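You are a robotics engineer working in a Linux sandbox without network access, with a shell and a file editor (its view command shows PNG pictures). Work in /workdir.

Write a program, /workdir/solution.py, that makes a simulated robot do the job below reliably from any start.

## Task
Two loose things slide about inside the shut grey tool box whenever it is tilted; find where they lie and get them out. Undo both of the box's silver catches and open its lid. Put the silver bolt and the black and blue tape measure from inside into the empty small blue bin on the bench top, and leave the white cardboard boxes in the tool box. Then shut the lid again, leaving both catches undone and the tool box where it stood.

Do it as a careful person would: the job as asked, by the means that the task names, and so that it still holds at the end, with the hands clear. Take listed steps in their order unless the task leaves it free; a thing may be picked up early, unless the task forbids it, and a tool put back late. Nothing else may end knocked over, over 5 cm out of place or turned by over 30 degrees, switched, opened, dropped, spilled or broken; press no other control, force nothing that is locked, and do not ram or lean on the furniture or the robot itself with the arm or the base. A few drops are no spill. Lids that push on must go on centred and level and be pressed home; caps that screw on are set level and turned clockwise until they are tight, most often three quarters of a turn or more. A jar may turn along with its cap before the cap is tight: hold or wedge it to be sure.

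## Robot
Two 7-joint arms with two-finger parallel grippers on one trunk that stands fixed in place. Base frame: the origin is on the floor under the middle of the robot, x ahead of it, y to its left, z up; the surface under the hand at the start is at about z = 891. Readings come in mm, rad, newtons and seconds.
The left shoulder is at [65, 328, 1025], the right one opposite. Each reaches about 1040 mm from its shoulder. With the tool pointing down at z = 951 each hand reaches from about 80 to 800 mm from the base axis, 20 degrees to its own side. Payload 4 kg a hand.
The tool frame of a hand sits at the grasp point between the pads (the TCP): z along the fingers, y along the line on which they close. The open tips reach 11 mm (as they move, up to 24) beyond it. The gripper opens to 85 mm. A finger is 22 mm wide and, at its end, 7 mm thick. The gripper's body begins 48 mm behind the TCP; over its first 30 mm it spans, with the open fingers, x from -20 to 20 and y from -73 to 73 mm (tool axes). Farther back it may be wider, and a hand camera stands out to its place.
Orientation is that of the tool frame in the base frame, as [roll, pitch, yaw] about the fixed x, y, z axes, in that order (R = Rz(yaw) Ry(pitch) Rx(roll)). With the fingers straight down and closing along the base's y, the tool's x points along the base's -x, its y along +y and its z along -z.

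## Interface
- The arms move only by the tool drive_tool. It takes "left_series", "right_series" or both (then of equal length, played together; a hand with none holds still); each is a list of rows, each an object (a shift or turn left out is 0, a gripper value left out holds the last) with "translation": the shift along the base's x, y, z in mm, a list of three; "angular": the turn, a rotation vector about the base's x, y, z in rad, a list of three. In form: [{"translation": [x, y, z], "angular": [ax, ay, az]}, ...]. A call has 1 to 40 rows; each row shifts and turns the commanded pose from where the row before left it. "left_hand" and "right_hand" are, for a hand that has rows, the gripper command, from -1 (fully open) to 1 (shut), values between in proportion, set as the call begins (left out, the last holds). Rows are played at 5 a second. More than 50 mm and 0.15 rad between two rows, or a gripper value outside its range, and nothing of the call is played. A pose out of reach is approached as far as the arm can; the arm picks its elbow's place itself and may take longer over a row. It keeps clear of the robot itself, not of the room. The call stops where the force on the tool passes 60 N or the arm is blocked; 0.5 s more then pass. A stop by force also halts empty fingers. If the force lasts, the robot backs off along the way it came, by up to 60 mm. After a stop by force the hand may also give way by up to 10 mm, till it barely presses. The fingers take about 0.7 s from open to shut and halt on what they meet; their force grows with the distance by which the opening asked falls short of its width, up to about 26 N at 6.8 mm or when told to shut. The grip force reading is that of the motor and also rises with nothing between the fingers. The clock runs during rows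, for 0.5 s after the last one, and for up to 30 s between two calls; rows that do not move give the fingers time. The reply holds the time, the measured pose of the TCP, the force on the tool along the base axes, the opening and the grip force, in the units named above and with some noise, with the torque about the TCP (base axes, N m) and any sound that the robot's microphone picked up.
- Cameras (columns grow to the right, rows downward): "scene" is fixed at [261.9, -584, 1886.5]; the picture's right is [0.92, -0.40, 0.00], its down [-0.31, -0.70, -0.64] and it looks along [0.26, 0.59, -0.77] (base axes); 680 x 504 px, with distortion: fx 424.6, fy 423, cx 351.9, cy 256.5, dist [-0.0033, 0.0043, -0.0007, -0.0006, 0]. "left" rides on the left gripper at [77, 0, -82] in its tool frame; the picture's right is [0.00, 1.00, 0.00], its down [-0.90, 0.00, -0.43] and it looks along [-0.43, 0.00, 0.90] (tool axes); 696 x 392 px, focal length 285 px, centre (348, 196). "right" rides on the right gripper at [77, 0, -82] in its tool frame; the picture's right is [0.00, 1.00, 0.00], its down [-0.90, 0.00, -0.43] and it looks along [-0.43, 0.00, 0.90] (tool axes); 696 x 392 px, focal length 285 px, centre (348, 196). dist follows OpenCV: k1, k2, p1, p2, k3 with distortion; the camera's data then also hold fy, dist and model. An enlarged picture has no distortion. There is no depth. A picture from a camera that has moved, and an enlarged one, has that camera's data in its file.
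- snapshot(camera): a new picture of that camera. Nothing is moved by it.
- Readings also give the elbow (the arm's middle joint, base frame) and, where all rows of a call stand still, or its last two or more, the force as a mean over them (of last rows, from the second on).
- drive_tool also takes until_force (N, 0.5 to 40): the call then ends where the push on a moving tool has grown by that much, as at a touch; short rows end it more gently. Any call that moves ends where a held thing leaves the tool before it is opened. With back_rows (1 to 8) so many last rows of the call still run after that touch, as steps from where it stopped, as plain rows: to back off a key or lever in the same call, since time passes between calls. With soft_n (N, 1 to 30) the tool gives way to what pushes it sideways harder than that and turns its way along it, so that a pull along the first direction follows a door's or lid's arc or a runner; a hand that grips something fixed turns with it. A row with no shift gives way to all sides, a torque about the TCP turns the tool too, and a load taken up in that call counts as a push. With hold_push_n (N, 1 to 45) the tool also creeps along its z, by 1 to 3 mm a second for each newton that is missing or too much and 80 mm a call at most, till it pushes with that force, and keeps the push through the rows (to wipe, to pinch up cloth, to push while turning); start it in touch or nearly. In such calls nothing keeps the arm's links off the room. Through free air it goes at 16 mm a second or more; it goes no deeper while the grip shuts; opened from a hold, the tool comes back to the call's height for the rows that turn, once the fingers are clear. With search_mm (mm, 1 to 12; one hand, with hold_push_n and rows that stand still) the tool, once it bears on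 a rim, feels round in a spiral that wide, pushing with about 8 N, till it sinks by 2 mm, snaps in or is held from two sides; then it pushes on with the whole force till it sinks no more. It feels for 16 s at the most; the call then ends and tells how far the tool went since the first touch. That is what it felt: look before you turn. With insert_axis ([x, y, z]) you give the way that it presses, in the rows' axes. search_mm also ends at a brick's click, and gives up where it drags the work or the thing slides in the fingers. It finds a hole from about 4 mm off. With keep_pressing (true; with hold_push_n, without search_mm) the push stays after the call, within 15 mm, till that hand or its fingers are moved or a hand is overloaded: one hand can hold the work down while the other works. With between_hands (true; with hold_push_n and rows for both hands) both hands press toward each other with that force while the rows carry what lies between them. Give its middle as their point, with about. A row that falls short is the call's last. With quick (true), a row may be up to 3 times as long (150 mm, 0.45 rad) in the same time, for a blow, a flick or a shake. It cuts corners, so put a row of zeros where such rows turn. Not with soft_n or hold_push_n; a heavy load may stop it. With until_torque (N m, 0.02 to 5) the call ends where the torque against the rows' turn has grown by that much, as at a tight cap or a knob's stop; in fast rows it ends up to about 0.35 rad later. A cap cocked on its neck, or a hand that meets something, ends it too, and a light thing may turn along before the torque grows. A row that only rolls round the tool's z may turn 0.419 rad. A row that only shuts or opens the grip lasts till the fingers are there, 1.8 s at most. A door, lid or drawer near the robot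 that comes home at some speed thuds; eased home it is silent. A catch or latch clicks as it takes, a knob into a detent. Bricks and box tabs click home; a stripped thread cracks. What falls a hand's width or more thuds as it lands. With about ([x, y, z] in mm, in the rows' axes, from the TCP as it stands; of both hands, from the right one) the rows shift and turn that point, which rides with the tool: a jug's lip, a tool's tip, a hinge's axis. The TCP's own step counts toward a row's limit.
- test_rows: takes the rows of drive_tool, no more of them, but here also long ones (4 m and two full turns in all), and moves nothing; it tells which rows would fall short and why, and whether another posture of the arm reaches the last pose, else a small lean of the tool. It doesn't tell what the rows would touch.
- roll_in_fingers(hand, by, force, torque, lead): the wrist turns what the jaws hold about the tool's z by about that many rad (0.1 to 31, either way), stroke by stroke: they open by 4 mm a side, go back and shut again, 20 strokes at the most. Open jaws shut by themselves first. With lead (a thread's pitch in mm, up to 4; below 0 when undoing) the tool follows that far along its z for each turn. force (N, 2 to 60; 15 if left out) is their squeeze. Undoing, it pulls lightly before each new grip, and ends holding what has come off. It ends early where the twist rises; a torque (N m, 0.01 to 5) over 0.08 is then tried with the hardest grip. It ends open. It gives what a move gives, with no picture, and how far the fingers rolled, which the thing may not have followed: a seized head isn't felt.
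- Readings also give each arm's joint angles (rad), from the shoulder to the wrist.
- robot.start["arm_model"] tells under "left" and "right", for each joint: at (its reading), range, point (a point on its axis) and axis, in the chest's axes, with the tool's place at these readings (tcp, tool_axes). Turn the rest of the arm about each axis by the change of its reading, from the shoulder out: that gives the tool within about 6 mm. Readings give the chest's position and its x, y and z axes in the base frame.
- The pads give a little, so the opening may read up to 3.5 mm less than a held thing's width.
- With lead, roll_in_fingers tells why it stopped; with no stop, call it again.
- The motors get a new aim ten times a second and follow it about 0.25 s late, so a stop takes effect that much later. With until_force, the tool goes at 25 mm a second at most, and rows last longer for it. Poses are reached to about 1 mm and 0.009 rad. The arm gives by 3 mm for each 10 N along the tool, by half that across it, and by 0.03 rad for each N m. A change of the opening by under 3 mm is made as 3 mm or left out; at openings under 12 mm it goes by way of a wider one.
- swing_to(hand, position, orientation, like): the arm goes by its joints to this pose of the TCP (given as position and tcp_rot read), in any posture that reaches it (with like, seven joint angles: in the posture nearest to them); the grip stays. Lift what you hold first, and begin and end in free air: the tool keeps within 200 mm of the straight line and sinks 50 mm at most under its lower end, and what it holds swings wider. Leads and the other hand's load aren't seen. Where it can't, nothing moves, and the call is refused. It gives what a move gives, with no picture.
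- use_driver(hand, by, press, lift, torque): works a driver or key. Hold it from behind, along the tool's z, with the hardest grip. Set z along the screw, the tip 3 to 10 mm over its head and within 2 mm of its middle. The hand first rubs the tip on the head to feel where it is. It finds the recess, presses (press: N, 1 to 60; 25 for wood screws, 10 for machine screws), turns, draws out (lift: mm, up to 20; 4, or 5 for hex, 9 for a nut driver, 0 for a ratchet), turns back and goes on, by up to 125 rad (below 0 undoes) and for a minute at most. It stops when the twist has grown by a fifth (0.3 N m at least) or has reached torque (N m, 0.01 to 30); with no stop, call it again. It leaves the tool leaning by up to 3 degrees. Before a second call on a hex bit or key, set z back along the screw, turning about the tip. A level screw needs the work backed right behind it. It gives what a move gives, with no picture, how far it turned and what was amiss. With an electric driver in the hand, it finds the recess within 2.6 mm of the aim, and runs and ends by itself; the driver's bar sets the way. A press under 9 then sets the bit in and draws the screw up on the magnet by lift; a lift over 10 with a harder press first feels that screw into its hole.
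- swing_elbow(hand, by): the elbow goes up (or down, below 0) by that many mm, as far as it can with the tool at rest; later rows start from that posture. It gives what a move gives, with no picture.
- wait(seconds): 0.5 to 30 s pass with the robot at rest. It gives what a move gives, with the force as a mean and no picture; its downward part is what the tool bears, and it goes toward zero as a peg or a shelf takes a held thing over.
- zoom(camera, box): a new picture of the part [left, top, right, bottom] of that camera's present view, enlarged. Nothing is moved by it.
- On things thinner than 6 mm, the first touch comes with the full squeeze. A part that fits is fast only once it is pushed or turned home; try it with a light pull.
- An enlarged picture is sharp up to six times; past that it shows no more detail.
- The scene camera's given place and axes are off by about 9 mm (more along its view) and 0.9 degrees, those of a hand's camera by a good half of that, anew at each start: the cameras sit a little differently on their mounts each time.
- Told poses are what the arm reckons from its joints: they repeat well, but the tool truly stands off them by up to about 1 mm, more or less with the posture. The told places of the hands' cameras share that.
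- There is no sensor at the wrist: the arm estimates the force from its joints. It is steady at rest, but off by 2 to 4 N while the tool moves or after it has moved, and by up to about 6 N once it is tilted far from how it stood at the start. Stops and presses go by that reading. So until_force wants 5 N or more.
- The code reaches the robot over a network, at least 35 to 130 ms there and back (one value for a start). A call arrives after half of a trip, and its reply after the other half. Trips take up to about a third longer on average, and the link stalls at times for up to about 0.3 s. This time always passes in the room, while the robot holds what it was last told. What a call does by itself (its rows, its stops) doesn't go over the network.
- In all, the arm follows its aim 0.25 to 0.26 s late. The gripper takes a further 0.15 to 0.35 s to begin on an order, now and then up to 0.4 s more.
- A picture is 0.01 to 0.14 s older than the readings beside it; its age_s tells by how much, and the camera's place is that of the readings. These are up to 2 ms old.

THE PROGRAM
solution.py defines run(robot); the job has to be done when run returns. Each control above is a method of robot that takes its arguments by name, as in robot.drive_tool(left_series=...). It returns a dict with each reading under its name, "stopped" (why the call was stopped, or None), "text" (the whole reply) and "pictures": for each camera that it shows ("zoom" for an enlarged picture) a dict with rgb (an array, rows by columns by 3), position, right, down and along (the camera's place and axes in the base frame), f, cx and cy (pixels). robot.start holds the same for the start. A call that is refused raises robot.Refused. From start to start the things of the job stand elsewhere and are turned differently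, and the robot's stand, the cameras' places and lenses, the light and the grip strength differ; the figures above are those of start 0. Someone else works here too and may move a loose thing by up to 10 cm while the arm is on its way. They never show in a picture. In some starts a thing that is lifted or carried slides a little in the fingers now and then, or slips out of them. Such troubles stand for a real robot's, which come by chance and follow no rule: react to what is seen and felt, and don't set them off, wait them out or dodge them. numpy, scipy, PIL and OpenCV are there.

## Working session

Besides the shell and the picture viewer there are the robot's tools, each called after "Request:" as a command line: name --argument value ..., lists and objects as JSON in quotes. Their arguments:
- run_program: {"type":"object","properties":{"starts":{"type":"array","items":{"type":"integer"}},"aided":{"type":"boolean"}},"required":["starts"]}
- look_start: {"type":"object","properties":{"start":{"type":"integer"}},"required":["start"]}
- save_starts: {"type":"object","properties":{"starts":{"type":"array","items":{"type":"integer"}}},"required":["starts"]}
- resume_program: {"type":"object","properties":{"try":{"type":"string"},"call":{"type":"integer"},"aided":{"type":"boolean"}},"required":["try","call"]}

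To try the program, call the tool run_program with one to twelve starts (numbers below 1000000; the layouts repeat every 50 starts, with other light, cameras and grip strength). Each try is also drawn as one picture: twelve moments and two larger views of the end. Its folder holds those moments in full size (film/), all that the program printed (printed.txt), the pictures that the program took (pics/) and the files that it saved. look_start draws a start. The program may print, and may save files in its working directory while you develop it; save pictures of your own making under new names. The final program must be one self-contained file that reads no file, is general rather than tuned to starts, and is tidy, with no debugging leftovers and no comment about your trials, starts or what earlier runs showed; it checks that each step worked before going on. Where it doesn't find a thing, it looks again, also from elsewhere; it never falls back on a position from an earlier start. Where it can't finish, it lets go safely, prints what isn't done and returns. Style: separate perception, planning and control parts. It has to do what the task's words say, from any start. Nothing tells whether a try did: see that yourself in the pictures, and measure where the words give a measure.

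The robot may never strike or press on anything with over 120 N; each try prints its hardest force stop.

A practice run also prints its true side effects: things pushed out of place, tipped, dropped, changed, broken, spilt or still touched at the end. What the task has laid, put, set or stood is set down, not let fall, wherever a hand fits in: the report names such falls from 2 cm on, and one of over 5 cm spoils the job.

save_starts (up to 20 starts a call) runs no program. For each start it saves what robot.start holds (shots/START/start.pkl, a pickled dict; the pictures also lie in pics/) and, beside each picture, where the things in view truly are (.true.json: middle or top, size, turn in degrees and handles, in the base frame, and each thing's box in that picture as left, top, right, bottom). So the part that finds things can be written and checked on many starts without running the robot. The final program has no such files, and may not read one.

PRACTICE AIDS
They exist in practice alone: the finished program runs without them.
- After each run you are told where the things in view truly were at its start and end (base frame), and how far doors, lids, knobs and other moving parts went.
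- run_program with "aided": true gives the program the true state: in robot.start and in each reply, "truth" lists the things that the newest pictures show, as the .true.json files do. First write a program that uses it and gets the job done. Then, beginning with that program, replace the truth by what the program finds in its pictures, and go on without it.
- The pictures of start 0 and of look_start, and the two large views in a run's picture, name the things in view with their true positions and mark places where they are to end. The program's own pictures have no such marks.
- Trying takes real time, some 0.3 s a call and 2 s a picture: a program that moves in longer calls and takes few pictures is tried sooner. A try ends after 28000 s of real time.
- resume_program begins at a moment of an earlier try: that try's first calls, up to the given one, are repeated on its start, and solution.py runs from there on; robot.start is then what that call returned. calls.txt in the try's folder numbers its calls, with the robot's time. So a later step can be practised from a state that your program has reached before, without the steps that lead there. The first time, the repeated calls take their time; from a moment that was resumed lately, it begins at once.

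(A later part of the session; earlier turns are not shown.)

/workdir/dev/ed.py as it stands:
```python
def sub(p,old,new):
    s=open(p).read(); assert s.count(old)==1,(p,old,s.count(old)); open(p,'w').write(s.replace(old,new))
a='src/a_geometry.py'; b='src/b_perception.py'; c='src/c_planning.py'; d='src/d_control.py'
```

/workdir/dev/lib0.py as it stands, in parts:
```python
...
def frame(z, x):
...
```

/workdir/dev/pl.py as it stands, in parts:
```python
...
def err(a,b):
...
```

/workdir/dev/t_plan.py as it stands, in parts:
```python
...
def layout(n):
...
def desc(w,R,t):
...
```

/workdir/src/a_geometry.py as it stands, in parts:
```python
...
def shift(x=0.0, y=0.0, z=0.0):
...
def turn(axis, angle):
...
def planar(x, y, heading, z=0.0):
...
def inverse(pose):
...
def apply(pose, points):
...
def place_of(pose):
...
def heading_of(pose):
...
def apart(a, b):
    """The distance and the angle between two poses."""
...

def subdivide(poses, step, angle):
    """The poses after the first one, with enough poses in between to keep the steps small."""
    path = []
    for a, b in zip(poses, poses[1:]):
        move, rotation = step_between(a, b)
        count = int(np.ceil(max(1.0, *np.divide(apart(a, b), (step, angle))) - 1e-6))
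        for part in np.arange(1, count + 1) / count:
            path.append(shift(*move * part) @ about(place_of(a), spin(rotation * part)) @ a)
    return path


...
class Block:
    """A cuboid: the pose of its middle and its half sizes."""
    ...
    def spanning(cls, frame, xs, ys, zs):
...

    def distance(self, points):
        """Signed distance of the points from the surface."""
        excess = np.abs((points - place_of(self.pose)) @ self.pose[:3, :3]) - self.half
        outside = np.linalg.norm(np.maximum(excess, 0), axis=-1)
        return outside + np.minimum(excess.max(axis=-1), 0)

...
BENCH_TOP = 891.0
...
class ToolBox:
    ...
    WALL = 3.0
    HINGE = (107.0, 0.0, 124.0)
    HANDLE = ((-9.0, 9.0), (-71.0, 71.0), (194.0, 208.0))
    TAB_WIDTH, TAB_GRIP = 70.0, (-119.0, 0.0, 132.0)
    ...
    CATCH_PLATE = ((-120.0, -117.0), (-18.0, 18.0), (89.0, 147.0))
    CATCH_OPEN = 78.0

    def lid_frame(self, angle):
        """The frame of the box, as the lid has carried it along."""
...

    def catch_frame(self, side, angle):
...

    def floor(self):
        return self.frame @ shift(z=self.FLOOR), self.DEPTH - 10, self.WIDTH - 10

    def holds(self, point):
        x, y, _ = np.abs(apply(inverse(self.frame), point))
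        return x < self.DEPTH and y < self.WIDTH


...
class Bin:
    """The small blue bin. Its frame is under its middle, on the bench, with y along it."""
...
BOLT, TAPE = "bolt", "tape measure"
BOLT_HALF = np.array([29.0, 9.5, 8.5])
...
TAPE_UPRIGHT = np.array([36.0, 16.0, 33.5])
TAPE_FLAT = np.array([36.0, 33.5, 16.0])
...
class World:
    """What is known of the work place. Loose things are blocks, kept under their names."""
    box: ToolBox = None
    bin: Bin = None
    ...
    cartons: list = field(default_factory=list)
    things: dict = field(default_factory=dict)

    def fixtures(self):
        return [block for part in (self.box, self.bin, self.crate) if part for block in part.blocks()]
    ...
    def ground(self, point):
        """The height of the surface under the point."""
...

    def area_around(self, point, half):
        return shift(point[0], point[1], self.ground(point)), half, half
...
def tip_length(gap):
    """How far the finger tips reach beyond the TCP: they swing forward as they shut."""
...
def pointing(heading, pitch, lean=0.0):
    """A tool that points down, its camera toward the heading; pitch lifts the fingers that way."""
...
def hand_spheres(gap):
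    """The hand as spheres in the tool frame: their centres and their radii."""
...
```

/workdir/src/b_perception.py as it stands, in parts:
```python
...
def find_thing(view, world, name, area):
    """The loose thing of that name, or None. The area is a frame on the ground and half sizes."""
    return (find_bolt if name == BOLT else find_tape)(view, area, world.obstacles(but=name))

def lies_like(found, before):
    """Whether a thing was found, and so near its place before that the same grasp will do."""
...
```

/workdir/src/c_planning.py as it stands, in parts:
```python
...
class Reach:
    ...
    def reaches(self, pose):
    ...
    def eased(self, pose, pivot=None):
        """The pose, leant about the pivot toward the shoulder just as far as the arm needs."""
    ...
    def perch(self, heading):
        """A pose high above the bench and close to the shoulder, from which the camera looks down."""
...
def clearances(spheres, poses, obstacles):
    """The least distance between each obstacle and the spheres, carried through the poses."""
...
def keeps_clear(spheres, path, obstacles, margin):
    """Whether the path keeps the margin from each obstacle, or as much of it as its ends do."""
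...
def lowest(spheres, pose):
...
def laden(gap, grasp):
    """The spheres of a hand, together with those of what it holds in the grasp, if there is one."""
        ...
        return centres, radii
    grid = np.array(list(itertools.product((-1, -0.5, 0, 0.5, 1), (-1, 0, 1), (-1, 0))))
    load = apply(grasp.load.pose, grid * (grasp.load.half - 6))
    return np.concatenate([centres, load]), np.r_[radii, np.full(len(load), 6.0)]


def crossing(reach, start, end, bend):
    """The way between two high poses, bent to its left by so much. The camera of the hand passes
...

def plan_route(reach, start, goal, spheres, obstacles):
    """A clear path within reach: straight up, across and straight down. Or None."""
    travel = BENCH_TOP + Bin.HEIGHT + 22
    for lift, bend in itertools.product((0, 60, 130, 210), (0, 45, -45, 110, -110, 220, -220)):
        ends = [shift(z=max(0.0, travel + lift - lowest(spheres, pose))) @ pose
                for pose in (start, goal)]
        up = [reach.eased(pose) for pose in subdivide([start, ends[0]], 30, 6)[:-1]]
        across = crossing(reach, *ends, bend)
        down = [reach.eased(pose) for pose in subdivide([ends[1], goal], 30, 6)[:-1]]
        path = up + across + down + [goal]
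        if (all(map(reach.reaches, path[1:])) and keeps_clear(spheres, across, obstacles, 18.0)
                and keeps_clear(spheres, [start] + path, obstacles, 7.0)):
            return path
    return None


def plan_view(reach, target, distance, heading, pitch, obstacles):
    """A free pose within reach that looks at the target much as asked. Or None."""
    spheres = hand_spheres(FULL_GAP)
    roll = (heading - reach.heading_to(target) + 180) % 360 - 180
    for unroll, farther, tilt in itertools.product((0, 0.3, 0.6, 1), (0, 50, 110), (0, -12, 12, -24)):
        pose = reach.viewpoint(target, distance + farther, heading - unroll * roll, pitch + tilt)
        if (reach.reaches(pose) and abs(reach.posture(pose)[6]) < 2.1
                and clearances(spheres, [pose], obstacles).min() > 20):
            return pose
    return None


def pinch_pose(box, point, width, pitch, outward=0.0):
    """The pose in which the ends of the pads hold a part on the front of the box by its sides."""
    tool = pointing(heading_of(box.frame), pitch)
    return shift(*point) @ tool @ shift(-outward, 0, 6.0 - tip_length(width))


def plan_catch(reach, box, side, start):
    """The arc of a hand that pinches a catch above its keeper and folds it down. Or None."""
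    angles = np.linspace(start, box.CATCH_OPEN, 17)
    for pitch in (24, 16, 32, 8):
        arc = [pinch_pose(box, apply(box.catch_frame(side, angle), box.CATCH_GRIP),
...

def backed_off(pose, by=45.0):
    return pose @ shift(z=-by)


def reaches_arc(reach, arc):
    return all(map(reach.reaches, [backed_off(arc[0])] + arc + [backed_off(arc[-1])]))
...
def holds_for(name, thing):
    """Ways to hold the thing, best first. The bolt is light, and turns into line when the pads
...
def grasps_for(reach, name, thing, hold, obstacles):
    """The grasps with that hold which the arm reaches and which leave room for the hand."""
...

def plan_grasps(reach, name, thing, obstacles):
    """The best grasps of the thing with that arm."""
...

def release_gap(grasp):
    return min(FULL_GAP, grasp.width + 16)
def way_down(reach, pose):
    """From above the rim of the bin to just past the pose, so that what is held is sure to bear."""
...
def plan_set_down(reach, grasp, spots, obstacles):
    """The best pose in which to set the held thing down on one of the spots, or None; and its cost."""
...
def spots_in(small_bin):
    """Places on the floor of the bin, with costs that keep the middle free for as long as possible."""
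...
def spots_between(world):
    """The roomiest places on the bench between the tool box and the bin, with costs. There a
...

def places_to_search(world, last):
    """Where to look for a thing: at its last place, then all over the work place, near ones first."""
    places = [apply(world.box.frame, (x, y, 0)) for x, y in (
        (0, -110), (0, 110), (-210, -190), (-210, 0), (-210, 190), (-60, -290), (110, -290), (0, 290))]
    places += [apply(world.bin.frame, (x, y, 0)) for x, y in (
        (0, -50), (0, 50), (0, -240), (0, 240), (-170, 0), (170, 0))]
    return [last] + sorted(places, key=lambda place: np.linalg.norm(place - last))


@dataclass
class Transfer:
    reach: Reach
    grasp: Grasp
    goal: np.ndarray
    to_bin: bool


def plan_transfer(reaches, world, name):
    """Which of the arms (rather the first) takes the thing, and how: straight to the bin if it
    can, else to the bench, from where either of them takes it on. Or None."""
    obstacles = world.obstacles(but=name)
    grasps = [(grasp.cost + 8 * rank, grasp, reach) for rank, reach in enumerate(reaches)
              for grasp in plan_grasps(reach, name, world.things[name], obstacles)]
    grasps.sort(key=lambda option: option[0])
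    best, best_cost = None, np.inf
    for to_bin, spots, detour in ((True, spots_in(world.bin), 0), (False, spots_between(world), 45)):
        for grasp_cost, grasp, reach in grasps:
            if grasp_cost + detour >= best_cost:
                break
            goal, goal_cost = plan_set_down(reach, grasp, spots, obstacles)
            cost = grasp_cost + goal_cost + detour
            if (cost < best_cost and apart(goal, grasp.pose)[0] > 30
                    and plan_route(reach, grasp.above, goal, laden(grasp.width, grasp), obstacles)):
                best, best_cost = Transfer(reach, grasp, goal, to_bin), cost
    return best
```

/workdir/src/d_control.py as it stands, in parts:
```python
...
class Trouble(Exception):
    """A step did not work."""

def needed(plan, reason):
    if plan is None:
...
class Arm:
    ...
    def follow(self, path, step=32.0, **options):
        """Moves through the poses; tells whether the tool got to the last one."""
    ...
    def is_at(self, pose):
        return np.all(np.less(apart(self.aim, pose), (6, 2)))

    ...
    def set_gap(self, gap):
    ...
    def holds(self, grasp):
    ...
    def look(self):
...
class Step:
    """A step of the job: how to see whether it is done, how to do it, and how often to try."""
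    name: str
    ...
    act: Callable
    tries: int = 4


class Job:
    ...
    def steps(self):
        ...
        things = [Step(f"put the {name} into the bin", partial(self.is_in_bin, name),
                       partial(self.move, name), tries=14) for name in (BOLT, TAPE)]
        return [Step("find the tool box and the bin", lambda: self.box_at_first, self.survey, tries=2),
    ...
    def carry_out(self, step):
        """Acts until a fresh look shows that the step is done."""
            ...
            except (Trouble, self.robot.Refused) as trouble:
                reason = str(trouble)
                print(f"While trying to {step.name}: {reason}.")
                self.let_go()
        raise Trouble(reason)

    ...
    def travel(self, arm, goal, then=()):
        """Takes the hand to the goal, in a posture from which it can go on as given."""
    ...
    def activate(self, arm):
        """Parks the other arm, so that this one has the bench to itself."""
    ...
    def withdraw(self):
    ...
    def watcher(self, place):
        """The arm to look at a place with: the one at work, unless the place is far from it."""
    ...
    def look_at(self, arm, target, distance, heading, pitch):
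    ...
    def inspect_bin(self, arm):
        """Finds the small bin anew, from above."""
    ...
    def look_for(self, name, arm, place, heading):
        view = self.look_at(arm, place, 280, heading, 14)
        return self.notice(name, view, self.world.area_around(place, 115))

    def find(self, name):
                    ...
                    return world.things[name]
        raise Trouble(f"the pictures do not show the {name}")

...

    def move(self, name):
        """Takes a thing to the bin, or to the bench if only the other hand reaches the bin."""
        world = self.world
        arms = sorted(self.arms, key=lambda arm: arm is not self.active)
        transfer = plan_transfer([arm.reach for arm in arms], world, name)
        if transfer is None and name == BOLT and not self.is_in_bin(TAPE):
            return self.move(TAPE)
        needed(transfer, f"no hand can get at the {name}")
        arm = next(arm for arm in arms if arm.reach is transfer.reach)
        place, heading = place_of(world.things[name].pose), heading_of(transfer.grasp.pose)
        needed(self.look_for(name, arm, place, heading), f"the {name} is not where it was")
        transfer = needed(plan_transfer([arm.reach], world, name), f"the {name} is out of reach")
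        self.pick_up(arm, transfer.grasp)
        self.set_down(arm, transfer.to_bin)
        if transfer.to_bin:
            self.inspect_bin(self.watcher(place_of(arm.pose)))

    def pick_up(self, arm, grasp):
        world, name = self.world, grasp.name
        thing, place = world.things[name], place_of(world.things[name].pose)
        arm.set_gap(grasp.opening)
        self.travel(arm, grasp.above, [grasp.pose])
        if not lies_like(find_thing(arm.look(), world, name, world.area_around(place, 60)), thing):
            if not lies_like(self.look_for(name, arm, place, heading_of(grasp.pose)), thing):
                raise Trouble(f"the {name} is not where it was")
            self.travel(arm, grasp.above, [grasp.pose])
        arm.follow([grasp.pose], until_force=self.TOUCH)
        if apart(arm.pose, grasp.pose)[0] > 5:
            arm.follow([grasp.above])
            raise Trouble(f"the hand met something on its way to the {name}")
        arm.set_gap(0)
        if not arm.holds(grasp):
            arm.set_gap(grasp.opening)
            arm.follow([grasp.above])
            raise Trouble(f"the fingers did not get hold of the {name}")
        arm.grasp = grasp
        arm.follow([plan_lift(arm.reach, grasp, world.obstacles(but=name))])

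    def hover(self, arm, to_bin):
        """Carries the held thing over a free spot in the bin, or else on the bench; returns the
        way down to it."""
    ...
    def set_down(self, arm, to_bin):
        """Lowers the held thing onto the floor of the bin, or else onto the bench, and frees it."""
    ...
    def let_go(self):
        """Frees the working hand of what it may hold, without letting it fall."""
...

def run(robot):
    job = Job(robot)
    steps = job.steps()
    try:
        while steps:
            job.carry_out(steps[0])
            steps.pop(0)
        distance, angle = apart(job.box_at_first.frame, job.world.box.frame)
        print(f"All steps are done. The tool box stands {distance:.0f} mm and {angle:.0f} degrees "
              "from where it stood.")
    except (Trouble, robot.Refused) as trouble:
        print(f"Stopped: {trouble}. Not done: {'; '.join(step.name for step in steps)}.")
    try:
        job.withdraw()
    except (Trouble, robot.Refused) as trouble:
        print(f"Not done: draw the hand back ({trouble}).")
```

```bash
cd /workdir && export OMP_NUM_THREADS=1 OPENBLAS_NUM_THREADS=1 && cp -r src old/src_018 && python3 - <<'E'
exec(open('dev/ed.py').read())
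# ---------- geometry
sub(a,'''def subdivide(poses, step, angle):''','''def is_near(a, b, distance, angle):
    return np.all(np.less(apart(a, b), (distance, angle)))


def subdivide(poses, step, angle):''')
sub(a,'''    def distance(self, points):''','''    def spheres(self):
        """The lower half of the block as spheres: their centres and their radii."""
        grid = np.array(list(itertools.product((-1, -0.5, 0, 0.5, 1), (-1, 0, 1), (-1, 0))))
        return apply(self.pose, grid * (self.half - 6)), np.full(len(grid), 6.0)

    def distance(self, points):''')
sub(a,'''    """What is known of the work place. Loose things are blocks, kept under their names."""''',
'''    """What is known of the work place. Loose things are blocks, kept under their names.
    Misses are the poses in which a hand has tried in vain to get hold of them."""''')
sub(a,'''    things: dict = field(default_factory=dict)
''','''    things: dict = field(default_factory=dict)
    misses: list = field(default_factory=list)
''')
sub(a,'''    def area_around(self''','''    def is_untried(self, pose):
        return not any(is_near(pose, miss, 15, 25) for miss in self.misses)

    def area_around(self''')
sub(a,'''    CATCH_OPEN = 78.0
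''','''    CATCH_OPEN = 78.0
    APRON = 185.0                        # how far the work place reaches in front of the box
''')
sub(a,'''    def floor(self):
        return self.frame @ shift(z=self.FLOOR), self.DEPTH - 10, self.WIDTH - 10
''','''    def floor(self):
        return self.frame @ shift(z=self.FLOOR), self.DEPTH - 10, self.WIDTH - 10

    def off_limits(self):
        """A slab that covers all that is in front of the work place."""
        return Block.spanning(self.frame, (-1000, -self.DEPTH - self.APRON), (-1500, 1500), (0, 10))
''')
# ---------- perception
sub(b,'''    return (find_bolt if name == BOLT else find_tape)(view, area, world.obstacles(but=name))''',
'''    blocks = world.obstacles(but=name) + [world.box.off_limits()]
    return (find_bolt if name == BOLT else find_tape)(view, area, blocks)''')
# ---------- planning
sub(c,'''    grid = np.array(list(itertools.product((-1, -0.5, 0, 0.5, 1), (-1, 0, 1), (-1, 0))))
    load = apply(grasp.load.pose, grid * (grasp.load.half - 6))
    return np.concatenate([centres, load]), np.r_[radii, np.full(len(load), 6.0)]
''','''    more_centres, more_radii = grasp.load.spheres()
    return np.r_[centres, more_centres], np.r_[radii, more_radii]


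def raised(spheres, pose, lift=0.0):
    """The pose, raised till the spheres pass over the small bin with that much more to spare."""
    return shift(z=max(0.0, BENCH_TOP + Bin.HEIGHT + 22 + lift - lowest(spheres, pose))) @ pose
''')
s=open(c).read()
i=s.index('def plan_route'); j=s.index('def plan_view')
s=s[:i]+'''def plan_route(reach, start, goal, spheres, obstacles):
    """A clear path within reach: straight up, across and straight down. Or None. From under
    something, the hand first backs out."""
    for back in (0, 40, 80, 140):
        outset = backed_off(start, back)
        rise = subdivide([start, outset, raised(spheres, outset)], 30, 6)
        if keeps_clear(spheres, [start] + [reach.eased(pose) for pose in rise], obstacles, 7.0):
            break
    for lift, bend in itertools.product((0, 60, 130, 210), (0, 45, -45, 110, -110, 220, -220)):
        ends = [raised(spheres, pose, lift) for pose in (outset, goal)]
        up = subdivide([start] + [outset] * (back > 0) + [ends[0]], 30, 6)[:-1]
        across = crossing(reach, *ends, bend)
        down = subdivide([ends[1], goal], 30, 6)[:-1]
        path = [*map(reach.eased, up), *across, *map(reach.eased, down), goal]
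        if (all(map(reach.reaches, path[1:])) and keeps_clear(spheres, across, obstacles, 18.0)
                and keeps_clear(spheres, [start] + path, obstacles, 7.0)):
            return path
    return None


def plan_way_out(reach, box, start, spheres, obstacles):
    """The route straight out over the front of the tool box, or None. Nothing is carried over
    the cardboard boxes, since it would be hard to get at if it fell among them."""
    x = place_of(inverse(box.frame) @ start)[0]
    outside = shift(*-box.frame[:3, 0] * (x + box.DEPTH + 85)) @ start
    return plan_route(reach, start, reach.eased(raised(spheres, outside)), spheres, obstacles)


def in_plain_sight(place, obstacles):
    """A point near the place, from above which nothing that overhangs the place will hide it."""
    def room(offset):
        sight = np.linspace(place, place + offset + 280 * Z, 15)[4:]
        return min(25, *(block.distance(sight).min() for block in obstacles))

    return place + max([0 * X] + [apply(turn(Z, way), 70 * X) for way in range(0, 360, 30)], key=room)


'''+s[j:]
i=s.index('def plan_grasps'); j=s.index('def release_gap')
s=s[:i]+'''def plan_grasps(reach, world, name):
    """The best grasps of the thing with that arm."""
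    thing, obstacles, grasps = world.things[name], world.obstacles(but=name), []
    for hold in holds_for(name, thing):
        if sum(grasp.cost < hold.cost + 15 for grasp in grasps) < 4:
            grasps += [grasp for grasp in grasps_for(reach, name, thing, hold, obstacles)
                       if world.is_untried(grasp.pose)]
    return sorted(grasps, key=lambda grasp: grasp.cost)[:8]


def plan_lift(reach, grasp, obstacles):
    """Where to lift a thing to: straight up or back along the tool, whichever leaves more room."""
    def room(pose):
        way = subdivide([grasp.pose, pose], 15, 5)
        return min(20, clearances(laden(grasp.width, grasp), way, obstacles).min())

    poses = subdivide([grasp.above, reach.eased(shift(z=70) @ grasp.pose)], 15, 5)
    return max([grasp.above, *filter(reach.reaches, poses)], key=room)


'''+s[j:]
i=s.index('def places_to_search')
s=s[:i]+'''def places_to_search(world, last):
    """Where to look for a thing: at its last place, then all over the work place, near ones first."""
    places = [apply(world.box.frame, (x, y, 0)) for x, y in (
        (0, 0), (-65, -130), (-65, 130), (60, -130), (60, 130),
        (-200, -190), (-200, 0), (-200, 190), (-60, -290), (110, -290), (0, 290))]
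    places += [apply(world.bin.frame, (x, y, 0)) for x, y in (
        (0, -50), (0, 50), (0, -240), (0, 240), *itertools.product((-160, 160), (-110, 110)))]
    places = [place for place in places if world.box.off_limits().distance(place) > 0]
    return [last] + sorted(places, key=lambda place: np.linalg.norm(place - last))


@dataclass
class Transfer:
    """An arm takes a thing to the bin, or to a spot on the bench from where it can be taken on."""
    reach: Reach
    grasp: Grasp
    to_bin: bool

    @property
    def pose(self):
        return self.grasp.pose


def plan_transfer(reaches, world, name):
    """The best transfer of the thing by one of the arms, rather by the first. Or None."""
    obstacles = world.obstacles(but=name)
    grasps = [(grasp.cost + 8 * rank, grasp, reach) for rank, reach in enumerate(reaches)
              for grasp in plan_grasps(reach, world, name)]
    grasps.sort(key=lambda option: option[0])
    best, best_cost = None, np.inf
    for to_bin, spots, detour in ((True, spots_in(world.bin), 0), (False, spots_between(world), 45)):
        for grasp_cost, grasp, reach in grasps:
            if grasp_cost + detour >= best_cost:
                break
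            goal, goal_cost = plan_set_down(reach, grasp, spots, obstacles)
            cost = grasp_cost + goal_cost + detour
            if cost < best_cost and apart(goal, grasp.pose)[0] > 30:
                lifted = plan_lift(reach, grasp, obstacles)
                if plan_route(reach, lifted, goal, laden(grasp.width, grasp), obstacles):
                    best, best_cost = Transfer(reach, grasp, to_bin), cost
    return best


@dataclass
class Drag:
    """Shut fingers press on a thing that lies in a tight place, and slide it into the open."""
    reach: Reach
    pose: np.ndarray
    slide: np.ndarray

    def path(self):
        end = shift(*self.slide) @ self.pose
        return [self.reach.eased(backed_off(self.pose, 75)), self.pose, end,
                self.reach.eased(backed_off(end, 75))]


def slides_for(thing, obstacles):
    """The level shifts that the thing is free to make, by how much room they leave around it."""
    def merit(slide):
        column = place_of(thing.pose) + slide + np.outer((0, 50, 100), Z)
        room = min(70, *(block.distance(column).min() for block in obstacles))
        return room - np.linalg.norm(slide) / 12

    def is_free(slide):
        way = [shift(*slide * part) for part in np.linspace(0, 1, 25)]
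        return keeps_clear(thing.spheres(), way, obstacles, 0.0)

    slides = [apply(turn(Z, way), length * X) for length in (50, 90, 130) for way in range(0, 360, 10)]
    return filter(is_free, sorted(slides, key=merit, reverse=True))


def plan_drag(reaches, world, name):
    """The most upright drag of the thing by one of the arms, rather by the first. Or None."""
    thing, obstacles, hand = world.things[name], world.obstacles(but=name), hand_spheres(0)
    top = shift(*apply(thing.pose, thing.half * Z))
    tilts = sorted(itertools.product(range(-40, 41, 10), repeat=2), key=lambda tilt: np.abs(tilt).sum())
    headings = heading_of(world.box.frame) + np.array(sorted(range(-180, 180, 30), key=abs))
    poses = [top @ pointing(heading, *tilt) @ shift(z=-tip_length(0))
             for tilt in tilts for heading in headings]
    starts = [(reach, pose) for pose in poses for reach in reaches if reach.reaches(pose)
              and world.is_untried(pose) and clearances(hand, [pose], obstacles).min() > 2]
    for slide in itertools.islice(slides_for(thing, obstacles), 8):
        for drag in (Drag(reach, pose, slide) for reach, pose in starts[:40]):
            path = drag.path()
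            if (all(map(drag.reach.reaches, path))
                    and clearances(hand, path[:1] + subdivide(path, 12, 5), obstacles).min() > 2):
                return drag
    return None
'''
open(c,'w').write(s)
sub(c,'''def backed_off(pose, by=45.0):
    return pose @ shift(z=-by)


''','')
sub(c,'''def raised(spheres''','''def backed_off(pose, by=45.0):
    return pose @ shift(z=-by)


def raised(spheres''')
# ---------- control
sub(d,'''def needed(plan, reason):''','''class Impasse(Trouble):
    """A step cannot work as things stand."""


def needed(plan, reason):''')
sub(d,"return np.all(np.less(apart(self.aim, pose), (6, 2)))","return is_near(self.aim, pose, 6, 2)")
sub(d,'''                reason = str(trouble)
                print(f"While trying to {step.name}: {reason}.")
                self.let_go()
''','''                print(f"While trying to {step.name}: {trouble}.")
                self.let_go()
                if isinstance(trouble, Impasse) and str(trouble) == reason:
                    break
                reason = str(trouble)
''')
sub(d,'''        view = self.look_at(arm, place, 280, heading, 14)
''','''        target = in_plain_sight(place, self.world.fixtures())
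        view = self.look_at(arm, target, 280, heading, 14)
''')
sub(d,'''raise Trouble(f"the pictures do not show the {name}")''','''raise Impasse(f"the pictures do not show the {name}")''')
s=open(d).read()
i=s.index('    def move(self'); j=s.index('    def hover(self')
s=s[:i]+'''    def move(self, name):
        """Takes a thing a stage nearer to the bin, after a close look by the arm that is to do it."""
        world, looked = self.world, []
        while True:
            arms = {arm.reach: arm for arm in sorted(self.arms, key=lambda arm: arm is not self.active)}
            plan = plan_transfer(arms, world, name) or plan_drag(arms, world, name)
            place = place_of(world.things[name].pose)
            arm = arms[plan.reach] if plan else self.watcher(place)
            if arm in looked:
                break
            heading = heading_of(plan.pose if plan else arm.aim)
            needed(self.look_for(name, arm, place, heading), f"the {name} is not where it was")
            looked.append(arm)
        if plan is None:
            raise Impasse(f"no hand can get at the {name}")
        self.activate(arm)
        if isinstance(plan, Drag):
            return self.drag(arm, plan)
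        self.pick_up(arm, plan.grasp)
        self.set_down(arm, plan.to_bin)
        if plan.to_bin:
            self.inspect_bin(self.watcher(place_of(arm.pose)))

    def drag(self, arm, drag):
        above, *rest = drag.path()
        self.world.misses.append(drag.pose)
        arm.set_gap(0)
        self.travel(arm, above, rest)
        arm.follow([backed_off(drag.pose, -10)], until_force=self.TOUCH - 2)
        if apart(arm.pose, drag.pose)[0] < 15:
            arm.follow([arm.aim] * 4 + [shift(*drag.slide) @ arm.aim], step=8.0, hold_push_n=self.TOUCH)
        arm.follow([arm.reach.eased(backed_off(arm.aim, 75))])

    def pick_up(self, arm, grasp):
        world, name = self.world, grasp.name
        thing, place = world.things[name], place_of(world.things[name].pose)
        arm.set_gap(grasp.opening)
        self.travel(arm, grasp.above, [grasp.pose])
        if not lies_like(find_thing(arm.look(), world, name, world.area_around(place, 60)), thing):
            if not lies_like(self.look_for(name, arm, place, heading_of(grasp.pose)), thing):
                raise Trouble(f"the {name} is not where it was")
            self.travel(arm, grasp.above, [grasp.pose])
        arm.follow([grasp.pose], until_force=self.TOUCH)
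        arrived = apart(arm.pose, grasp.pose)[0] < 5
        if arrived:
            arm.set_gap(0)
        if not (arrived and arm.holds(grasp)):
            world.misses.append(grasp.pose)
            arm.set_gap(grasp.opening)
            arm.follow([grasp.above])
            raise Trouble(f"the fingers did not get hold of the {name}" if arrived else
                          f"the hand met something on its way to the {name}")
        arm.grasp, obstacles = grasp, world.obstacles(but=name)
        path = [plan_lift(arm.reach, grasp, obstacles)]
        if world.box.holds(place):
            path += plan_way_out(arm.reach, world.box, path[0], laden(arm.gap, grasp), obstacles) or []
        arm.follow(path)

'''+s[j:]
i=s.index('def run(robot)')
s=s[:i]+'''def run(robot):
    job = Job(robot)
    steps = job.steps()
    while steps:
        try:
            job.carry_out(steps[0])
            steps.pop(0)
        except (Trouble, robot.Refused) as trouble:
            if not steps[0].can_wait:
                print(f"Stopped: {trouble}. Not done: {'; '.join(step.name for step in steps)}.")
                break
            steps.insert(1, replace(steps.pop(0), can_wait=False))
    else:
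        distance, angle = apart(job.box_at_first.frame, job.world.box.frame)
        print(f"All steps are done. The tool box stands {distance:.0f} mm and {angle:.0f} degrees "
              "from where it stood.")
    try:
        job.withdraw()
    except (Trouble, robot.Refused) as trouble:
        print(f"Not done: draw the hand back ({trouble}).")
'''
open(d,'w').write(s)
sub(d,'''    """A step of the job: how to see whether it is done, how to do it, and how often to try."""''','''    """A step of the job: how to see whether it is done, how to do it, how often to try, and
    whether it can wait till after the next step if it does not work."""''')
sub(d,'''    tries: int = 4
''','''    tries: int = 4
    can_wait: bool = False
''')
sub(d,'''partial(self.move, name), tries=14) for name in (BOLT, TAPE)]''','''partial(self.move, name), tries=14, can_wait=name == BOLT)
                  for name in (BOLT, TAPE)]''')
E
cat dev/t_drop.py dev/t_plan.py
```

```text
__name__='x'
exec(open('dev/t_plan.py').read())
__name__='__main__'
def trial(seed):
    rng=np.random.default_rng(seed); n=int(rng.integers(50)); w,R=layout(n); kind=seed%3; zone=(seed//3)%2
    name=BOLT if kind==0 else TAPE; half=(BOLT_HALF,TAPE_UPRIGHT,TAPE_FLAT)[kind]
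    if name==TAPE: w.things[BOLT]=Block(w.bin.frame@planar(0,rng.choice([-45,45]),90,12.5),BOLT_HALF)
    while True:
        x,y=(rng.uniform(-100,100),rng.uniform(-100,100)) if zone==0 else (rng.uniform(-290,60),rng.uniform(-480,-20))
        p=apply(w.box.frame,(x,y,0))
        if w.box.holds(p)!=(zone==0) or w.bin.holds(p): continue
        h=rng.uniform(0,180); blk=Block(planar(*p[:2],heading_of(w.box.frame)+h,w.ground(p)+half[2]),half)
        pts=apply(blk.pose,np.array(list(itertools.product((-1,-.5,0,.5,1),(-1,0,1),(-1,0,1))))*half)
        if min(b.distance(pts).min() for b in w.obstacles(but=name))>0 and all(w.box.holds(q)==(zone==0) for q in pts): break
    w.things[name]=blk; t=time.time(); out,ok,_=chain(w,R,name)
    return seed,n,kind,zone,round(x),round(y),round(h),ok,out,round(time.time()-t)
from multiprocessing import Pool
cv2.setNumThreads(1)
with Pool(2) as p: res=p.map(trial,range(int(sys.argv[1])),4)
for kind in range(3):
    for zone in range(2):
        r=[q for q in res if q[2]==kind and q[3]==zone]
        print(('bolt','upright','flat')[kind],('box','bench')[zone],sum(q[7] for q in r),'/',len(r),'relays',sum(len(q[8])>1 for q in r),'tmax',max(q[9] for q in r))
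        for q in r:
            if not q[7]: print('    ',q[0],'L',q[1],q[4:7],q[8])
exec(open('dev/pl.py').read())
import json
def layout(n):
    st=pickle.load(open(f'shots/{n}/start.pkl','rb')); w=World()
    for f in glob.glob(f'shots/{n}/pics/*.true.json'):
        T=json.load(open(f)); T=T if isinstance(T,list) else T['things']
        stub_update(w,{'truth':T})
    w.crate=Crate(w.box.frame@planar(272,-570,92)); w.box.lid_angle=105
    f=w.box.frame
    w.cartons=[Block(f@planar(4,-136,90,30),CARTON_HALF),Block(f@planar(0,136,90,30),CARTON_HALF)]
    w.things={BOLT:Block(f@planar(0,-50,90,12.5),BOLT_HALF),TAPE:Block(f@planar(0,42,90,37.5),TAPE_UPRIGHT)}
    return w,[Reach(st,h) for h in('left','right')]
def desc(w,R,t):
    if t is None: return 'NONE'
    g=t.grasp; tilt=np.degrees(np.arccos(-g.pose[2,2]))
    o=f"{'LR'[R.index(t.reach)]} c{g.cost:.0f} t{tilt:.0f} l{np.degrees(np.arcsin(g.pose[2,1])):.0f} o{g.opening:.0f}"
    return o+(' bin' if t.to_bin else ' bench'+str(apply(inverse(w.box.frame),place_of(t.goal@g.load.pose))[:2].round()))
def chain(w,R,name,act=0):
    out=[]
    for k in range(3):
        t=plan_transfer([R[act],R[1-act]],w,name); out.append(desc(w,R,t))
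        if t is None: return out,False,act
        act=R.index(t.reach); h=t.goal@t.grasp.load.pose
        w.things[name]=Block(planar(*place_of(h)[:2],heading_of(h),w.ground(place_of(h))+t.grasp.load.half[2]),t.grasp.load.half)
        if t.to_bin: return out,True,act
    return out,False,act
def one(n):
    w,R=layout(n); t=time.time(); a,ok,act=chain(w,R,BOLT); b,ok2,_=chain(w,R,TAPE,act)
    return f"{n} {'' if ok and ok2 else 'FAIL'} {' > '.join(a)} | {' > '.join(b)} {time.time()-t:.0f}s"
if __name__=='__main__':
    from multiprocessing import Pool
    cv2.setNumThreads(1)
    with Pool(2) as p:
        for o in p.imap(one,range(50)): print(o)
```

```bash
cd /workdir && export OMP_NUM_THREADS=1 OPENBLAS_NUM_THREADS=1 && python3 - <<'E'
exec(open('dev/ed.py').read())
s=open('dev/t_plan.py').read()
i=s.index('def desc'); j=s.index('def one')
s=s[:i]+'''def desc(w,R,t):
    if t is None: return 'NONE'
    tilt=np.degrees(np.arccos(-t.pose[2,2]))
    if isinstance(t,Drag): return f"{'LR'[R.index(t.reach)]} drag t{tilt:.0f} {(t.slide@w.box.frame[:3,:3])[:2].round()}"
    g=t.grasp
    o=f"{'LR'[R.index(t.reach)]} c{g.cost:.0f} t{tilt:.0f}"
    if w.box.holds(place_of(w.things[g.name].pose)):
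        ob=w.obstacles(but=g.name); l=plan_lift(t.reach,g,ob); p=plan_way_out(t.reach,w.box,l,laden(g.width,g),ob)
        goal,_=plan_set_down(t.reach,g,spots_in(w.bin) if t.to_bin else spots_between(w),ob)
        o+=' NOWAY' if p is None else '' if plan_route(t.reach,p[-1],way_down(t.reach,goal)[0],laden(g.width,g),ob) else ' STUCK'
    return o+('' if t.to_bin else ' bench')
def chain(w,R,name,act=0):
    out=[]
    for k in range(5):
        rs=[R[act],R[1-act]]; t=plan_transfer(rs,w,name) or plan_drag(rs,w,name); out.append(desc(w,R,t))
        if t is None: return out,False,act
        act=R.index(t.reach)
        if isinstance(t,Drag): w.things[name].pose=shift(*t.slide)@w.things[name].pose; continue
        goal,_=plan_set_down(t.reach,t.grasp,spots_in(w.bin) if t.to_bin else spots_between(w),w.obstacles(but=name)); h=goal@t.grasp.load.pose
        w.things[name]=Block(planar(*place_of(h)[:2],heading_of(h),w.ground(place_of(h))+t.grasp.load.half[2]),t.grasp.load.half)
        if t.to_bin: return out,True,act
    return out,False,act
'''+s[j:]
s=s.replace("print(o)","print(o,end=' ## ')")
open('dev/t_plan.py','w').write(s)
sub('dev/t_drop.py',"(rng.uniform(-100,100),rng.uniform(-100,100))","(rng.uniform(-100,100),rng.uniform(-190,190))")
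sub('dev/t_drop.py',"'relays',sum(len(q[8])>1 for q in r)","'drags',sum('drag' in str(q[8]) for q in r),'stuck',sum('STUCK' in str(q[8]) for q in r)")
E
time python3 dev/t_plan.py; time python3 dev/t_drop.py 240
```

```text
0  R c6 t20 | R c10 t30 5s ## 1  L c7 t20 | R c10 t40 5s ## 2  L c2 t0 | L c5 t10 3s ## 3  L c2 t0 | L c5 t10 3s ## 4  L c2 t0 | L c5 t10 3s ## 5  L c3 t0 | L c3 t0 3s ## 6  R c6 t20 | R c10 t30 3s ## 7  L c2 t0 | L c5 t10 3s ## 8  R c6 t10 | R c6 t20 3s ## 9  L c3 t0 | L c3 t0 3s ## 10  R c6 t10 | R c10 t30 4s ## 11  L c7 t20 | L c6 t20 5s ## 12  L c5 t10 | R c6 t20 4s ## 13  L c3 t0 | L c5 t10 2s ## 14  L c3 t0 | L c5 t10 3s ## 15  L c3 t0 | L c5 t10 3s ## 16  L c7 t20 | L c5 t10 4s ## 17  L c2 t0 | L c3 t0 3s ## 18  L c2 t0 | L c5 t10 2s ## 19  L c7 t20 | R c8 t20 5s ## 20  L c6 t20 bench > R c5 t20 | L c9 t30 bench > R c8 t30 7s ## 21  L c5 t10 | L c5 t10 4s ## 22  L c7 t20 | R c10 t40 7s ## 23  L c5 t10 | R c10 t30 5s ## 24  L c3 t0 | L c5 t10 3s ## 25  L c2 t0 | L c5 t10 3s ## 26  L c2 t0 | L c5 t10 3s ## 27  L c3 t0 | L c3 t0 3s ## 28  L c5 t10 | L c5 t10 4s ## 29  R c15 t30 | R c20 t31 6s ## 30  L c3 t0 | L c5 t10 3s ## 31  L c5 t10 | L c5 t10 4s ## 32  L c3 t0 | L c5 t10 3s ## 33  L c5 t10 | R c10 t30 5s ## 34  L c5 t10 | R c10 t30 5s ## 35  L c3 t0 | L c5 t10 3s ## 36  L c3 t0 | L c3 t0 3s ## 37  R c2 t0 | R c7 t10 NOWAY 5s ## 38  L c2 t0 | L c5 t10 3s ## 39  R c6 t10 | R c10 t30 4s ## 40  L c2 t0 | L c5 t10 3s ## 41  L c5 t10 | R c10 t30 4s ## 42  R c6 t20 | R c10 t30 5s ## 43  L c7 t20 | R c8 t20 6s ## 44  L c2 t0 | L c5 t10 3s ## 45  L c7 t20 | R c10 t30 5s ## 46  L c2 t0 | L c5 t10 3s ## 47  L c2 t0 | L c5 t10 3s ## 48  L c7 t20 | R c10 t40 5s ## 49  L c3 t0 | L c5 t10 3s ## 
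Still running in the background as job /tmp/bash_jobs.1000/3897c0cf8103 (pid 5457).
real	1m35.721s
user	3m7.141s
sys	0m0.232s
```

```bash
cd /workdir && cat /tmp/bash_jobs.1000/3897c0cf8103/stdout | sed 's/.*## //' | cut -c1-170; tail -4 /tmp/bash_jobs.1000/3897c0cf8103/stderr
```

```text
bolt box 37 / 40 drags 4 stuck 0 tmax 13
     48 L 6 (-79, -158, 86) ['NONE']
     78 L 36 (70, -96, 129) ['NONE']
     222 L 20 (79, -160, 100) ['NONE']
bolt bench 38 / 40 drags 0 stuck 0 tmax 9
     45 L 46 (-37, -237, 174) ['NONE']
     69 L 2 (-123, -104, 98) ['NONE']
upright box 40 / 40 drags 3 stuck 0 tmax 7
upright bench 40 / 40 drags 5 stuck 0 tmax 15
flat box 38 / 40 drags 3 stuck 1 tmax 28
     32 L 43 (14, -47, 58) ['L c6 t10 bench', 'L c0 t0 bench', 'L c2 t10 bench', 'L c0 t0 bench', 'L c2 t10 bench']
     146 L 43 (-24, -29, 61) ['L c6 t10 bench', 'L c0 t0 bench', 'L c2 t10 bench', 'L c0 t0 bench', 'L c2 t10 bench']
flat bench 30 / 40 drags 7 stuck 0 tmax 28
     11 L 6 (-238, -53, 13) ['L c4 t10 bench', 'L c4 t20 bench', 'L c2 t10 bench', 'L c4 t20 bench', 'L c2 t10 bench']
     17 L 37 (-234, -223, 66) ['L c2 t0 bench', 'L c7 t30 bench', 'L c2 t10 bench', 'L c7 t30 bench', 'L c2 t10 bench']
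     29 L 46 (-113, -241, 48) ['NONE']
     53 L 37 (-38, -328, 168) ['L c6 t20 bench', 'L c7 t30 bench', 'L c2 t10 bench', 'L c7 t30 bench', 'L c2 t10 bench']
     71 L 47 (-217, -229, 166) ['NONE']
     83 L 37 (-274, -191, 55) ['L c2 t0 bench', 'L c7 t30 bench', 'L c2 t10 bench', 'L c7 t30 bench', 'L c2 t10 bench']
     191 L 5 (-12, -434, 72) ['NONE']
     215 L 43 (-274, -23, 153) ['L c1 t0 bench', 'L c2 t10 bench', 'L c0 t0 bench', 'L c2 t10 bench', 'L c0 t0 bench']
     227 L 20 (8, -321, 10) ['R drag t40 [48. 13.]', 'NONE']
     233 L 4 (-87, -429, 79) ['NONE']

real	12m8.923s
user	23m48.703s
sys	0m0.693s
```

```bash
cd /workdir && export OMP_NUM_THREADS=1 OPENBLAS_NUM_THREADS=1 && cat > dev/dbg.py <<'E'
__name__='x'
exec(open('dev/t_plan.py').read())
def setup(n,kind,x,y,h):
    w,R=layout(n); name=BOLT if kind==0 else TAPE; half=(BOLT_HALF,TAPE_UPRIGHT,TAPE_FLAT)[kind]
    if name==TAPE: w.things[BOLT]=Block(w.bin.frame@planar(0,45,90,12.5),BOLT_HALF)
    p=apply(w.box.frame,(x,y,0)); w.things[name]=Block(planar(*p[:2],heading_of(w.box.frame)+h,w.ground(p)+half[2]),half)
    return w,R,name
E
python3 - <<'E'
exec(open('dev/dbg.py').read())
for case in [(6,0,-79,-158,86),(36,0,70,-96,129),(46,0,-37,-237,174),(2,0,-123,-104,98),(46,2,-113,-241,48),(47,2,-217,-229,166),(5,2,-12,-434,72),(4,2,-87,-429,79)]:
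    w,R,name=setup(*case); thing,ob,hand=w.things[name],w.obstacles(but=name),hand_spheres(0)
    top = shift(*apply(thing.pose, thing.half * Z)); best=[]
    for tilt in itertools.product(range(-40, 41, 10), repeat=2):
        for h in range(-180,180,30):
            p=top@pointing(h,*tilt)@shift(z=-tip_length(0))
            if any(r.reaches(p) for r in R): best.append((round(clearances(hand,[p],ob).min(),1),h,tilt))
    print(case,'bin',err(w.bin.frame,w.box.frame).round(),sum(b[0]>2 for b in best),max(best),[s[:2].round() for s in itertools.islice(slides_for(thing,ob),5)],[len(plan_grasps(r,w,name)) for r in R])
for case in [(43,2,-200,-250,58),(6,2,-238,-253,13),(37,2,-234,-223,66)]:
  for by in (45,-45):
    w,R,name=setup(*case); w.things[BOLT]=Block(w.bin.frame@planar(0,by,90,12.5),BOLT_HALF); ob=w.obstacles(but=name)
    print(case,[[(round(g.cost),round(min(999,plan_set_down(r,g,spots_in(w.bin),ob)[1]))) for g in plan_grasps(r,w,name)[:4]] for r in R])
E
```

```text
(6, 0, -79, -158, 86) bin [-172. -570.    6.] 0 (np.float64(-1.5), -150, (20, 10)) [array([ 23., 128.]), array([16., 89.]), array([ 0., 50.]), array([ 0., 90.]), array([ 9., 49.])] [0, 0]
(36, 0, 70, -96, 129) bin [-173. -376.   -8.] 0 (np.float64(-0.1), 150, (-40, 30)) [array([-17.,  47.]), array([-25.,  43.]), array([-32.,  38.]), array([-9., 49.]), array([-16.,  89.])] [0, 0]
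(46, 0, -37, -237, 174) bin [-176. -399.   -8.] 2 (np.float64(3.4), 120, (20, 20)) [array([ 45., -78.]), array([ 58., -69.]), array([ 69., -58.]), array([ 78., -45.]), array([ 85., -31.])] [0, 0]
(2, 0, -123, -104, 98) bin [-205. -517.  -12.] 4 (np.float64(7.9), 90, (-40, -40)) [array([-65., 113.]), array([-84., 100.]), array([-100.,   84.]), array([-113.,   65.]), array([-122.,   44.])] [0, 0]
(46, 2, -113, -241, 48) bin [-176. -399.   -8.] 0 (np.float64(1.8), 120, (-40, -20)) [array([-113.,   65.]), array([-69.,  58.]), array([ -65., -113.]), array([-100.,   84.]), array([-78.,  45.])] [0, 0]
(47, 2, -217, -229, 166) bin [-166. -371.   -5.] 2 (np.float64(2.1), 150, (-40, 40)) [array([-43., -25.]), array([-38., -32.])] [0, 0]
(5, 2, -12, -434, 72) bin [-221. -425.    0.] 0 (np.float64(1.7), 0, (20, -30)) [array([-49.,  -9.]), array([-50.,   0.]), array([-9., 49.]), array([128., -23.]), array([ 0., 50.])] [0, 0]
(4, 2, -87, -429, 79) bin [-177. -410.  -13.] 0 (np.float64(-6.5), 90, (-20, -40)) [array([-49.,  -9.]), array([-38.,  32.]), array([-47., -17.]), array([-32.,  38.]), array([-58., -69.])] [0, 0]
(43, 2, -200, -250, 58) [[(2, 999), (4, 999), (4, 999), (5, 999)], [(1, 999), (3, 999), (3, 999), (6, 39)]]
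(43, 2, -200, -250, 58) [[(2, 999), (4, 999), (4, 999), (5, 999)], [(1, 999), (3, 999), (3, 999), (6, 40)]]
(6, 2, -238, -253, 13) [[(2, 999), (4, 999), (4, 999), (5, 999)], [(1, 999), (3, 999), (3, 999), (4, 40)]]
(6, 2, -238, -253, 13) [[(2, 999), (4, 999), (4, 999), (5, 999)], [(1, 999), (3, 999), (3, 999), (4, 37)]]
(37, 2, -234, -223, 66) [[(2, 999), (4, 999), (4, 999), (4, 999)], [(1, 999), (3, 999), (3, 999), (6, 39)]]
(37, 2, -234, -223, 66) [[(2, 999), (4, 999), (4, 999), (4, 999)], [(1, 999), (3, 999), (3, 999), (6, 41)]]
```

```bash
cd /workdir && export OMP_NUM_THREADS=1 OPENBLAS_NUM_THREADS=1 && python3 - <<'E'
exec(open('dev/ed.py').read())
s=open(c).read()
i=s.index('@dataclass\nclass Drag')
s=s[:i]+'''@dataclass
class Drag:
    """Shut fingers press on a thing that lies in a tight place, and slide it into the open."""
    reach: Reach
    pose: np.ndarray
    slide: np.ndarray

    def path(self):
        end = shift(*self.slide) @ self.pose
        return [self.reach.eased(backed_off(self.pose, 75)), self.pose, end,
                self.reach.eased(backed_off(end, 75))]


def slides_for(thing, obstacles):
    """The level shifts that the thing is free to make, by how much room they leave around it."""
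    def merit(slide):
        column = place_of(thing.pose) + slide + np.outer((0, 50, 100), Z)
        room = min(70, *(block.distance(column).min() for block in obstacles))
        return room - np.linalg.norm(slide) / 12

    def is_free(slide):
        way = [shift(*slide * part) for part in np.linspace(0, 1, 25)]
        return keeps_clear(thing.spheres(), way, obstacles, 0.0)

    slides = [apply(turn(Z, way), length * X) for length in (50, 90, 130) for way in range(0, 360, 10)]
    return sorted(filter(is_free, slides), key=merit, reverse=True)


def touches_for(thing, heading):
    """The poses in which shut fingers touch the top of the thing, the most upright ones first."""
    reach = np.minimum(19, thing.half - 9.5) * (X + Y)
    offsets = sorted({tuple(reach * way) for way in (0 * X, X, -X, Y, -Y)}, key=np.linalg.norm)
    tilts = sorted(itertools.product(range(-40, 41, 10), repeat=2), key=lambda tilt: np.abs(tilt).sum())
    for tilt, offset, roll in itertools.product(tilts, offsets, sorted(range(-180, 180, 30), key=abs)):
        top = apply(thing.pose, thing.half * Z + offset)
        yield shift(*top) @ pointing(heading + roll, *tilt) @ shift(z=-tip_length(0))


def plan_drag(reaches, world, name):
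    """A drag of the thing by one of the arms, rather by the first. Or None."""
    def is_possible(drag):
        if not drag.reach.reaches(drag.pose) or clearances(hand, [drag.pose], obstacles).min() < 2:
            return False
        path = drag.path()
        return (all(map(drag.reach.reaches, path))
                and clearances(hand, path[:1] + subdivide(path, 15, 5), obstacles).min() > 2
                and all(plan_route(drag.reach, drag.reach.perch(0), end, hand, obstacles)
                        for end in (path[0], path[-1])))

    thing, obstacles, hand = world.things[name], world.obstacles(but=name), hand_spheres(0)
    touches = (Drag(reach, pose, 0 * X) for pose in touches_for(thing, heading_of(world.box.frame))
               if world.is_untried(pose) for reach in reaches)
    touches = list(itertools.islice(filter(is_possible, touches), 12))
    slides = slides_for(thing, obstacles + [world.box.off_limits()])[:20]
    return next(filter(is_possible, (replace(touch, slide=slide) for slide in slides
                                     for touch in touches)), None)
'''
open(c,'w').write(s)
sub(c,'''    for to_bin, spots, detour in ((True, spots_in(world.bin), 0), (False, spots_between(world), 45)):
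''','''    stopover = 45 if world.box.holds(place_of(world.things[name].pose)) else 500
    for to_bin, spots, detour in ((True, spots_in(world.bin), 0), (False, spots_between(world), stopover)):
''')
E
python3 - <<'E'
exec(open('dev/dbg.py').read())
for case in [(6,0,-79,-158,86),(18,0,-73,-149,130),(14,0,-52,-133,103),(36,0,70,-96,129),(46,0,-37,-237,174),(2,0,-123,-104,98),(46,2,-113,-241,48),(47,2,-217,-229,166),(5,2,-12,-434,72),(43,2,14,-47,58),(37,2,-234,-223,66),(23,2,-71,-451,-16)]:
    w,R,name=setup(*case); t=time.time(); print(case,chain(w,R,name)[0],round(time.time()-t))
E
```

```text
(6, 0, -79, -158, 86) ['NONE'] 9
(18, 0, -73, -149, 130) ['NONE'] 9
(14, 0, -52, -133, 103) ['NONE'] 8
(36, 0, 70, -96, 129) ['L drag t14 [-17.  47.]', 'L c11 t20'] 6
(46, 0, -37, -237, 174) ['R drag t0 [ 47. -17.]', 'R c34 t10'] 14
(2, 0, -123, -104, 98) ['NONE'] 12
(46, 2, -113, -241, 48) ['R drag t44 [-78.  45.]', 'R drag t0 [-32.  38.]', 'R c13 t14'] 24
(47, 2, -217, -229, 166) ['NONE'] 4
(5, 2, -12, -434, 72) ['R drag t36 [-9. 49.]', 'L c27 t41'] 25
(43, 2, 14, -47, 58) ['L c6 t10 bench', 'R c7 t20'] 11
(37, 2, -234, -223, 66) ['R c6 t20'] 5
(23, 2, -71, -451, -16) ['R drag t31 [31. 85.]', 'R c17 t14'] 17
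```

```bash
cd /workdir && export OMP_NUM_THREADS=1 OPENBLAS_NUM_THREADS=1 && python3 - <<'E'
exec(open('dev/dbg.py').read())
from collections import Counter
for case in [(14,0,-52,-133,103),(18,0,-73,-149,130),(2,0,-123,-104,98)]:
    w,R,name=setup(*case); thing,ob,hand=w.things[name],w.obstacles(but=name),hand_spheres(0); C=Counter(); ok=[]
    for p in touches_for(thing,0):
        for r in R:
            if not r.reaches(p): C['reach']+=1; continue
            if clearances(hand,[p],ob).min()<2: C['clear']+=1; continue
            path=Drag(r,p,0*X).path()
            if not all(map(r.reaches,path)): C['reach2']+=1; continue
            if clearances(hand,path[:1]+subdivide(path,15,5),ob).min()<2: C['clear2']+=1; continue
            if len(ok)<4 and not plan_route(r,r.perch(0),path[0],hand,ob): C['route']+=1; continue
            ok.append((r,p))
    sl=slides_for(thing,ob+[w.box.off_limits()])
    print(case,C,len(ok),[s[:2].round() for s in sl[:20]])
    for r,p in ok[:3]:
        path=Drag(r,p,sl[0]).path(); cl=clearances(hand,path[:1]+subdivide(path,15,5),ob); print(p[:3,2],heading_of(p),cl.min(),cl.argmin(),list(map(r.reaches,path)))
E
```

```text
(14, 0, -52, -133, 103) Counter({'clear': 2968, 'reach': 2864}) 0 [array([16., 89.]), array([31., 85.]), array([ 0., 90.]), array([100.,  84.]), array([45., 78.]), array([ 84., 100.]), array([58., 69.]), array([-16.,  89.]), array([  0., 130.]), array([113.,  65.]), array([-25.,  43.]), array([-17.,  47.]), array([69., 58.]), array([-23., 128.]), array([-25., -43.]), array([ 65., 113.]), array([ -0., -90.]), array([-9., 49.]), array([ 16., -89.]), array([-16., -89.])]
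(18, 0, -73, -149, 130) Counter({'clear': 3249, 'reach': 2583}) 0 [array([ 0., 90.]), array([  0., 130.]), array([ 0., 50.]), array([-9., 49.]), array([-50.,   0.]), array([-49.,  -9.]), array([-47., -17.]), array([ 9., 49.]), array([-49.,   9.]), array([-17.,  47.]), array([-43., -25.]), array([-16.,  89.]), array([ 32., -38.]), array([-45.,  78.]), array([ 38., -32.]), array([-38., -32.]), array([-44., 122.]), array([69., 58.]), array([ 85., -31.]), array([-25., -43.])]
(2, 0, -123, -104, 98) Counter({'clear': 3662, 'reach': 2134, 'reach2': 14}) 22 [array([-65., 113.]), array([-84., 100.]), array([ -84., -100.]), array([ -65., -113.]), array([ -44., -122.]), array([-100.,   84.]), array([-100.,  -84.]), array([-45.,  78.]), array([-58.,  69.]), array([-44., 122.]), array([-69.,  58.]), array([-45., -78.]), array([-90.,   0.]), array([-78.,  45.]), array([-89.,  16.]), array([-89., -16.]), array([-85.,  31.]), array([-113.,  -65.]), array([-113.,   65.]), array([-58., -69.])]
[ 0.56 -0.32 -0.77] 150.0 4.347077695808695 7 [np.True_, np.True_, np.False_, np.False_]
[ 0.56 -0.32 -0.77] -29.999999999999996 2.061480971124972 7 [np.True_, np.True_, np.False_, np.False_]
[ 0.49 -0.44 -0.75] 158.29012015056267 3.090854434403896 7 [np.True_, np.True_, False, np.False_]
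```

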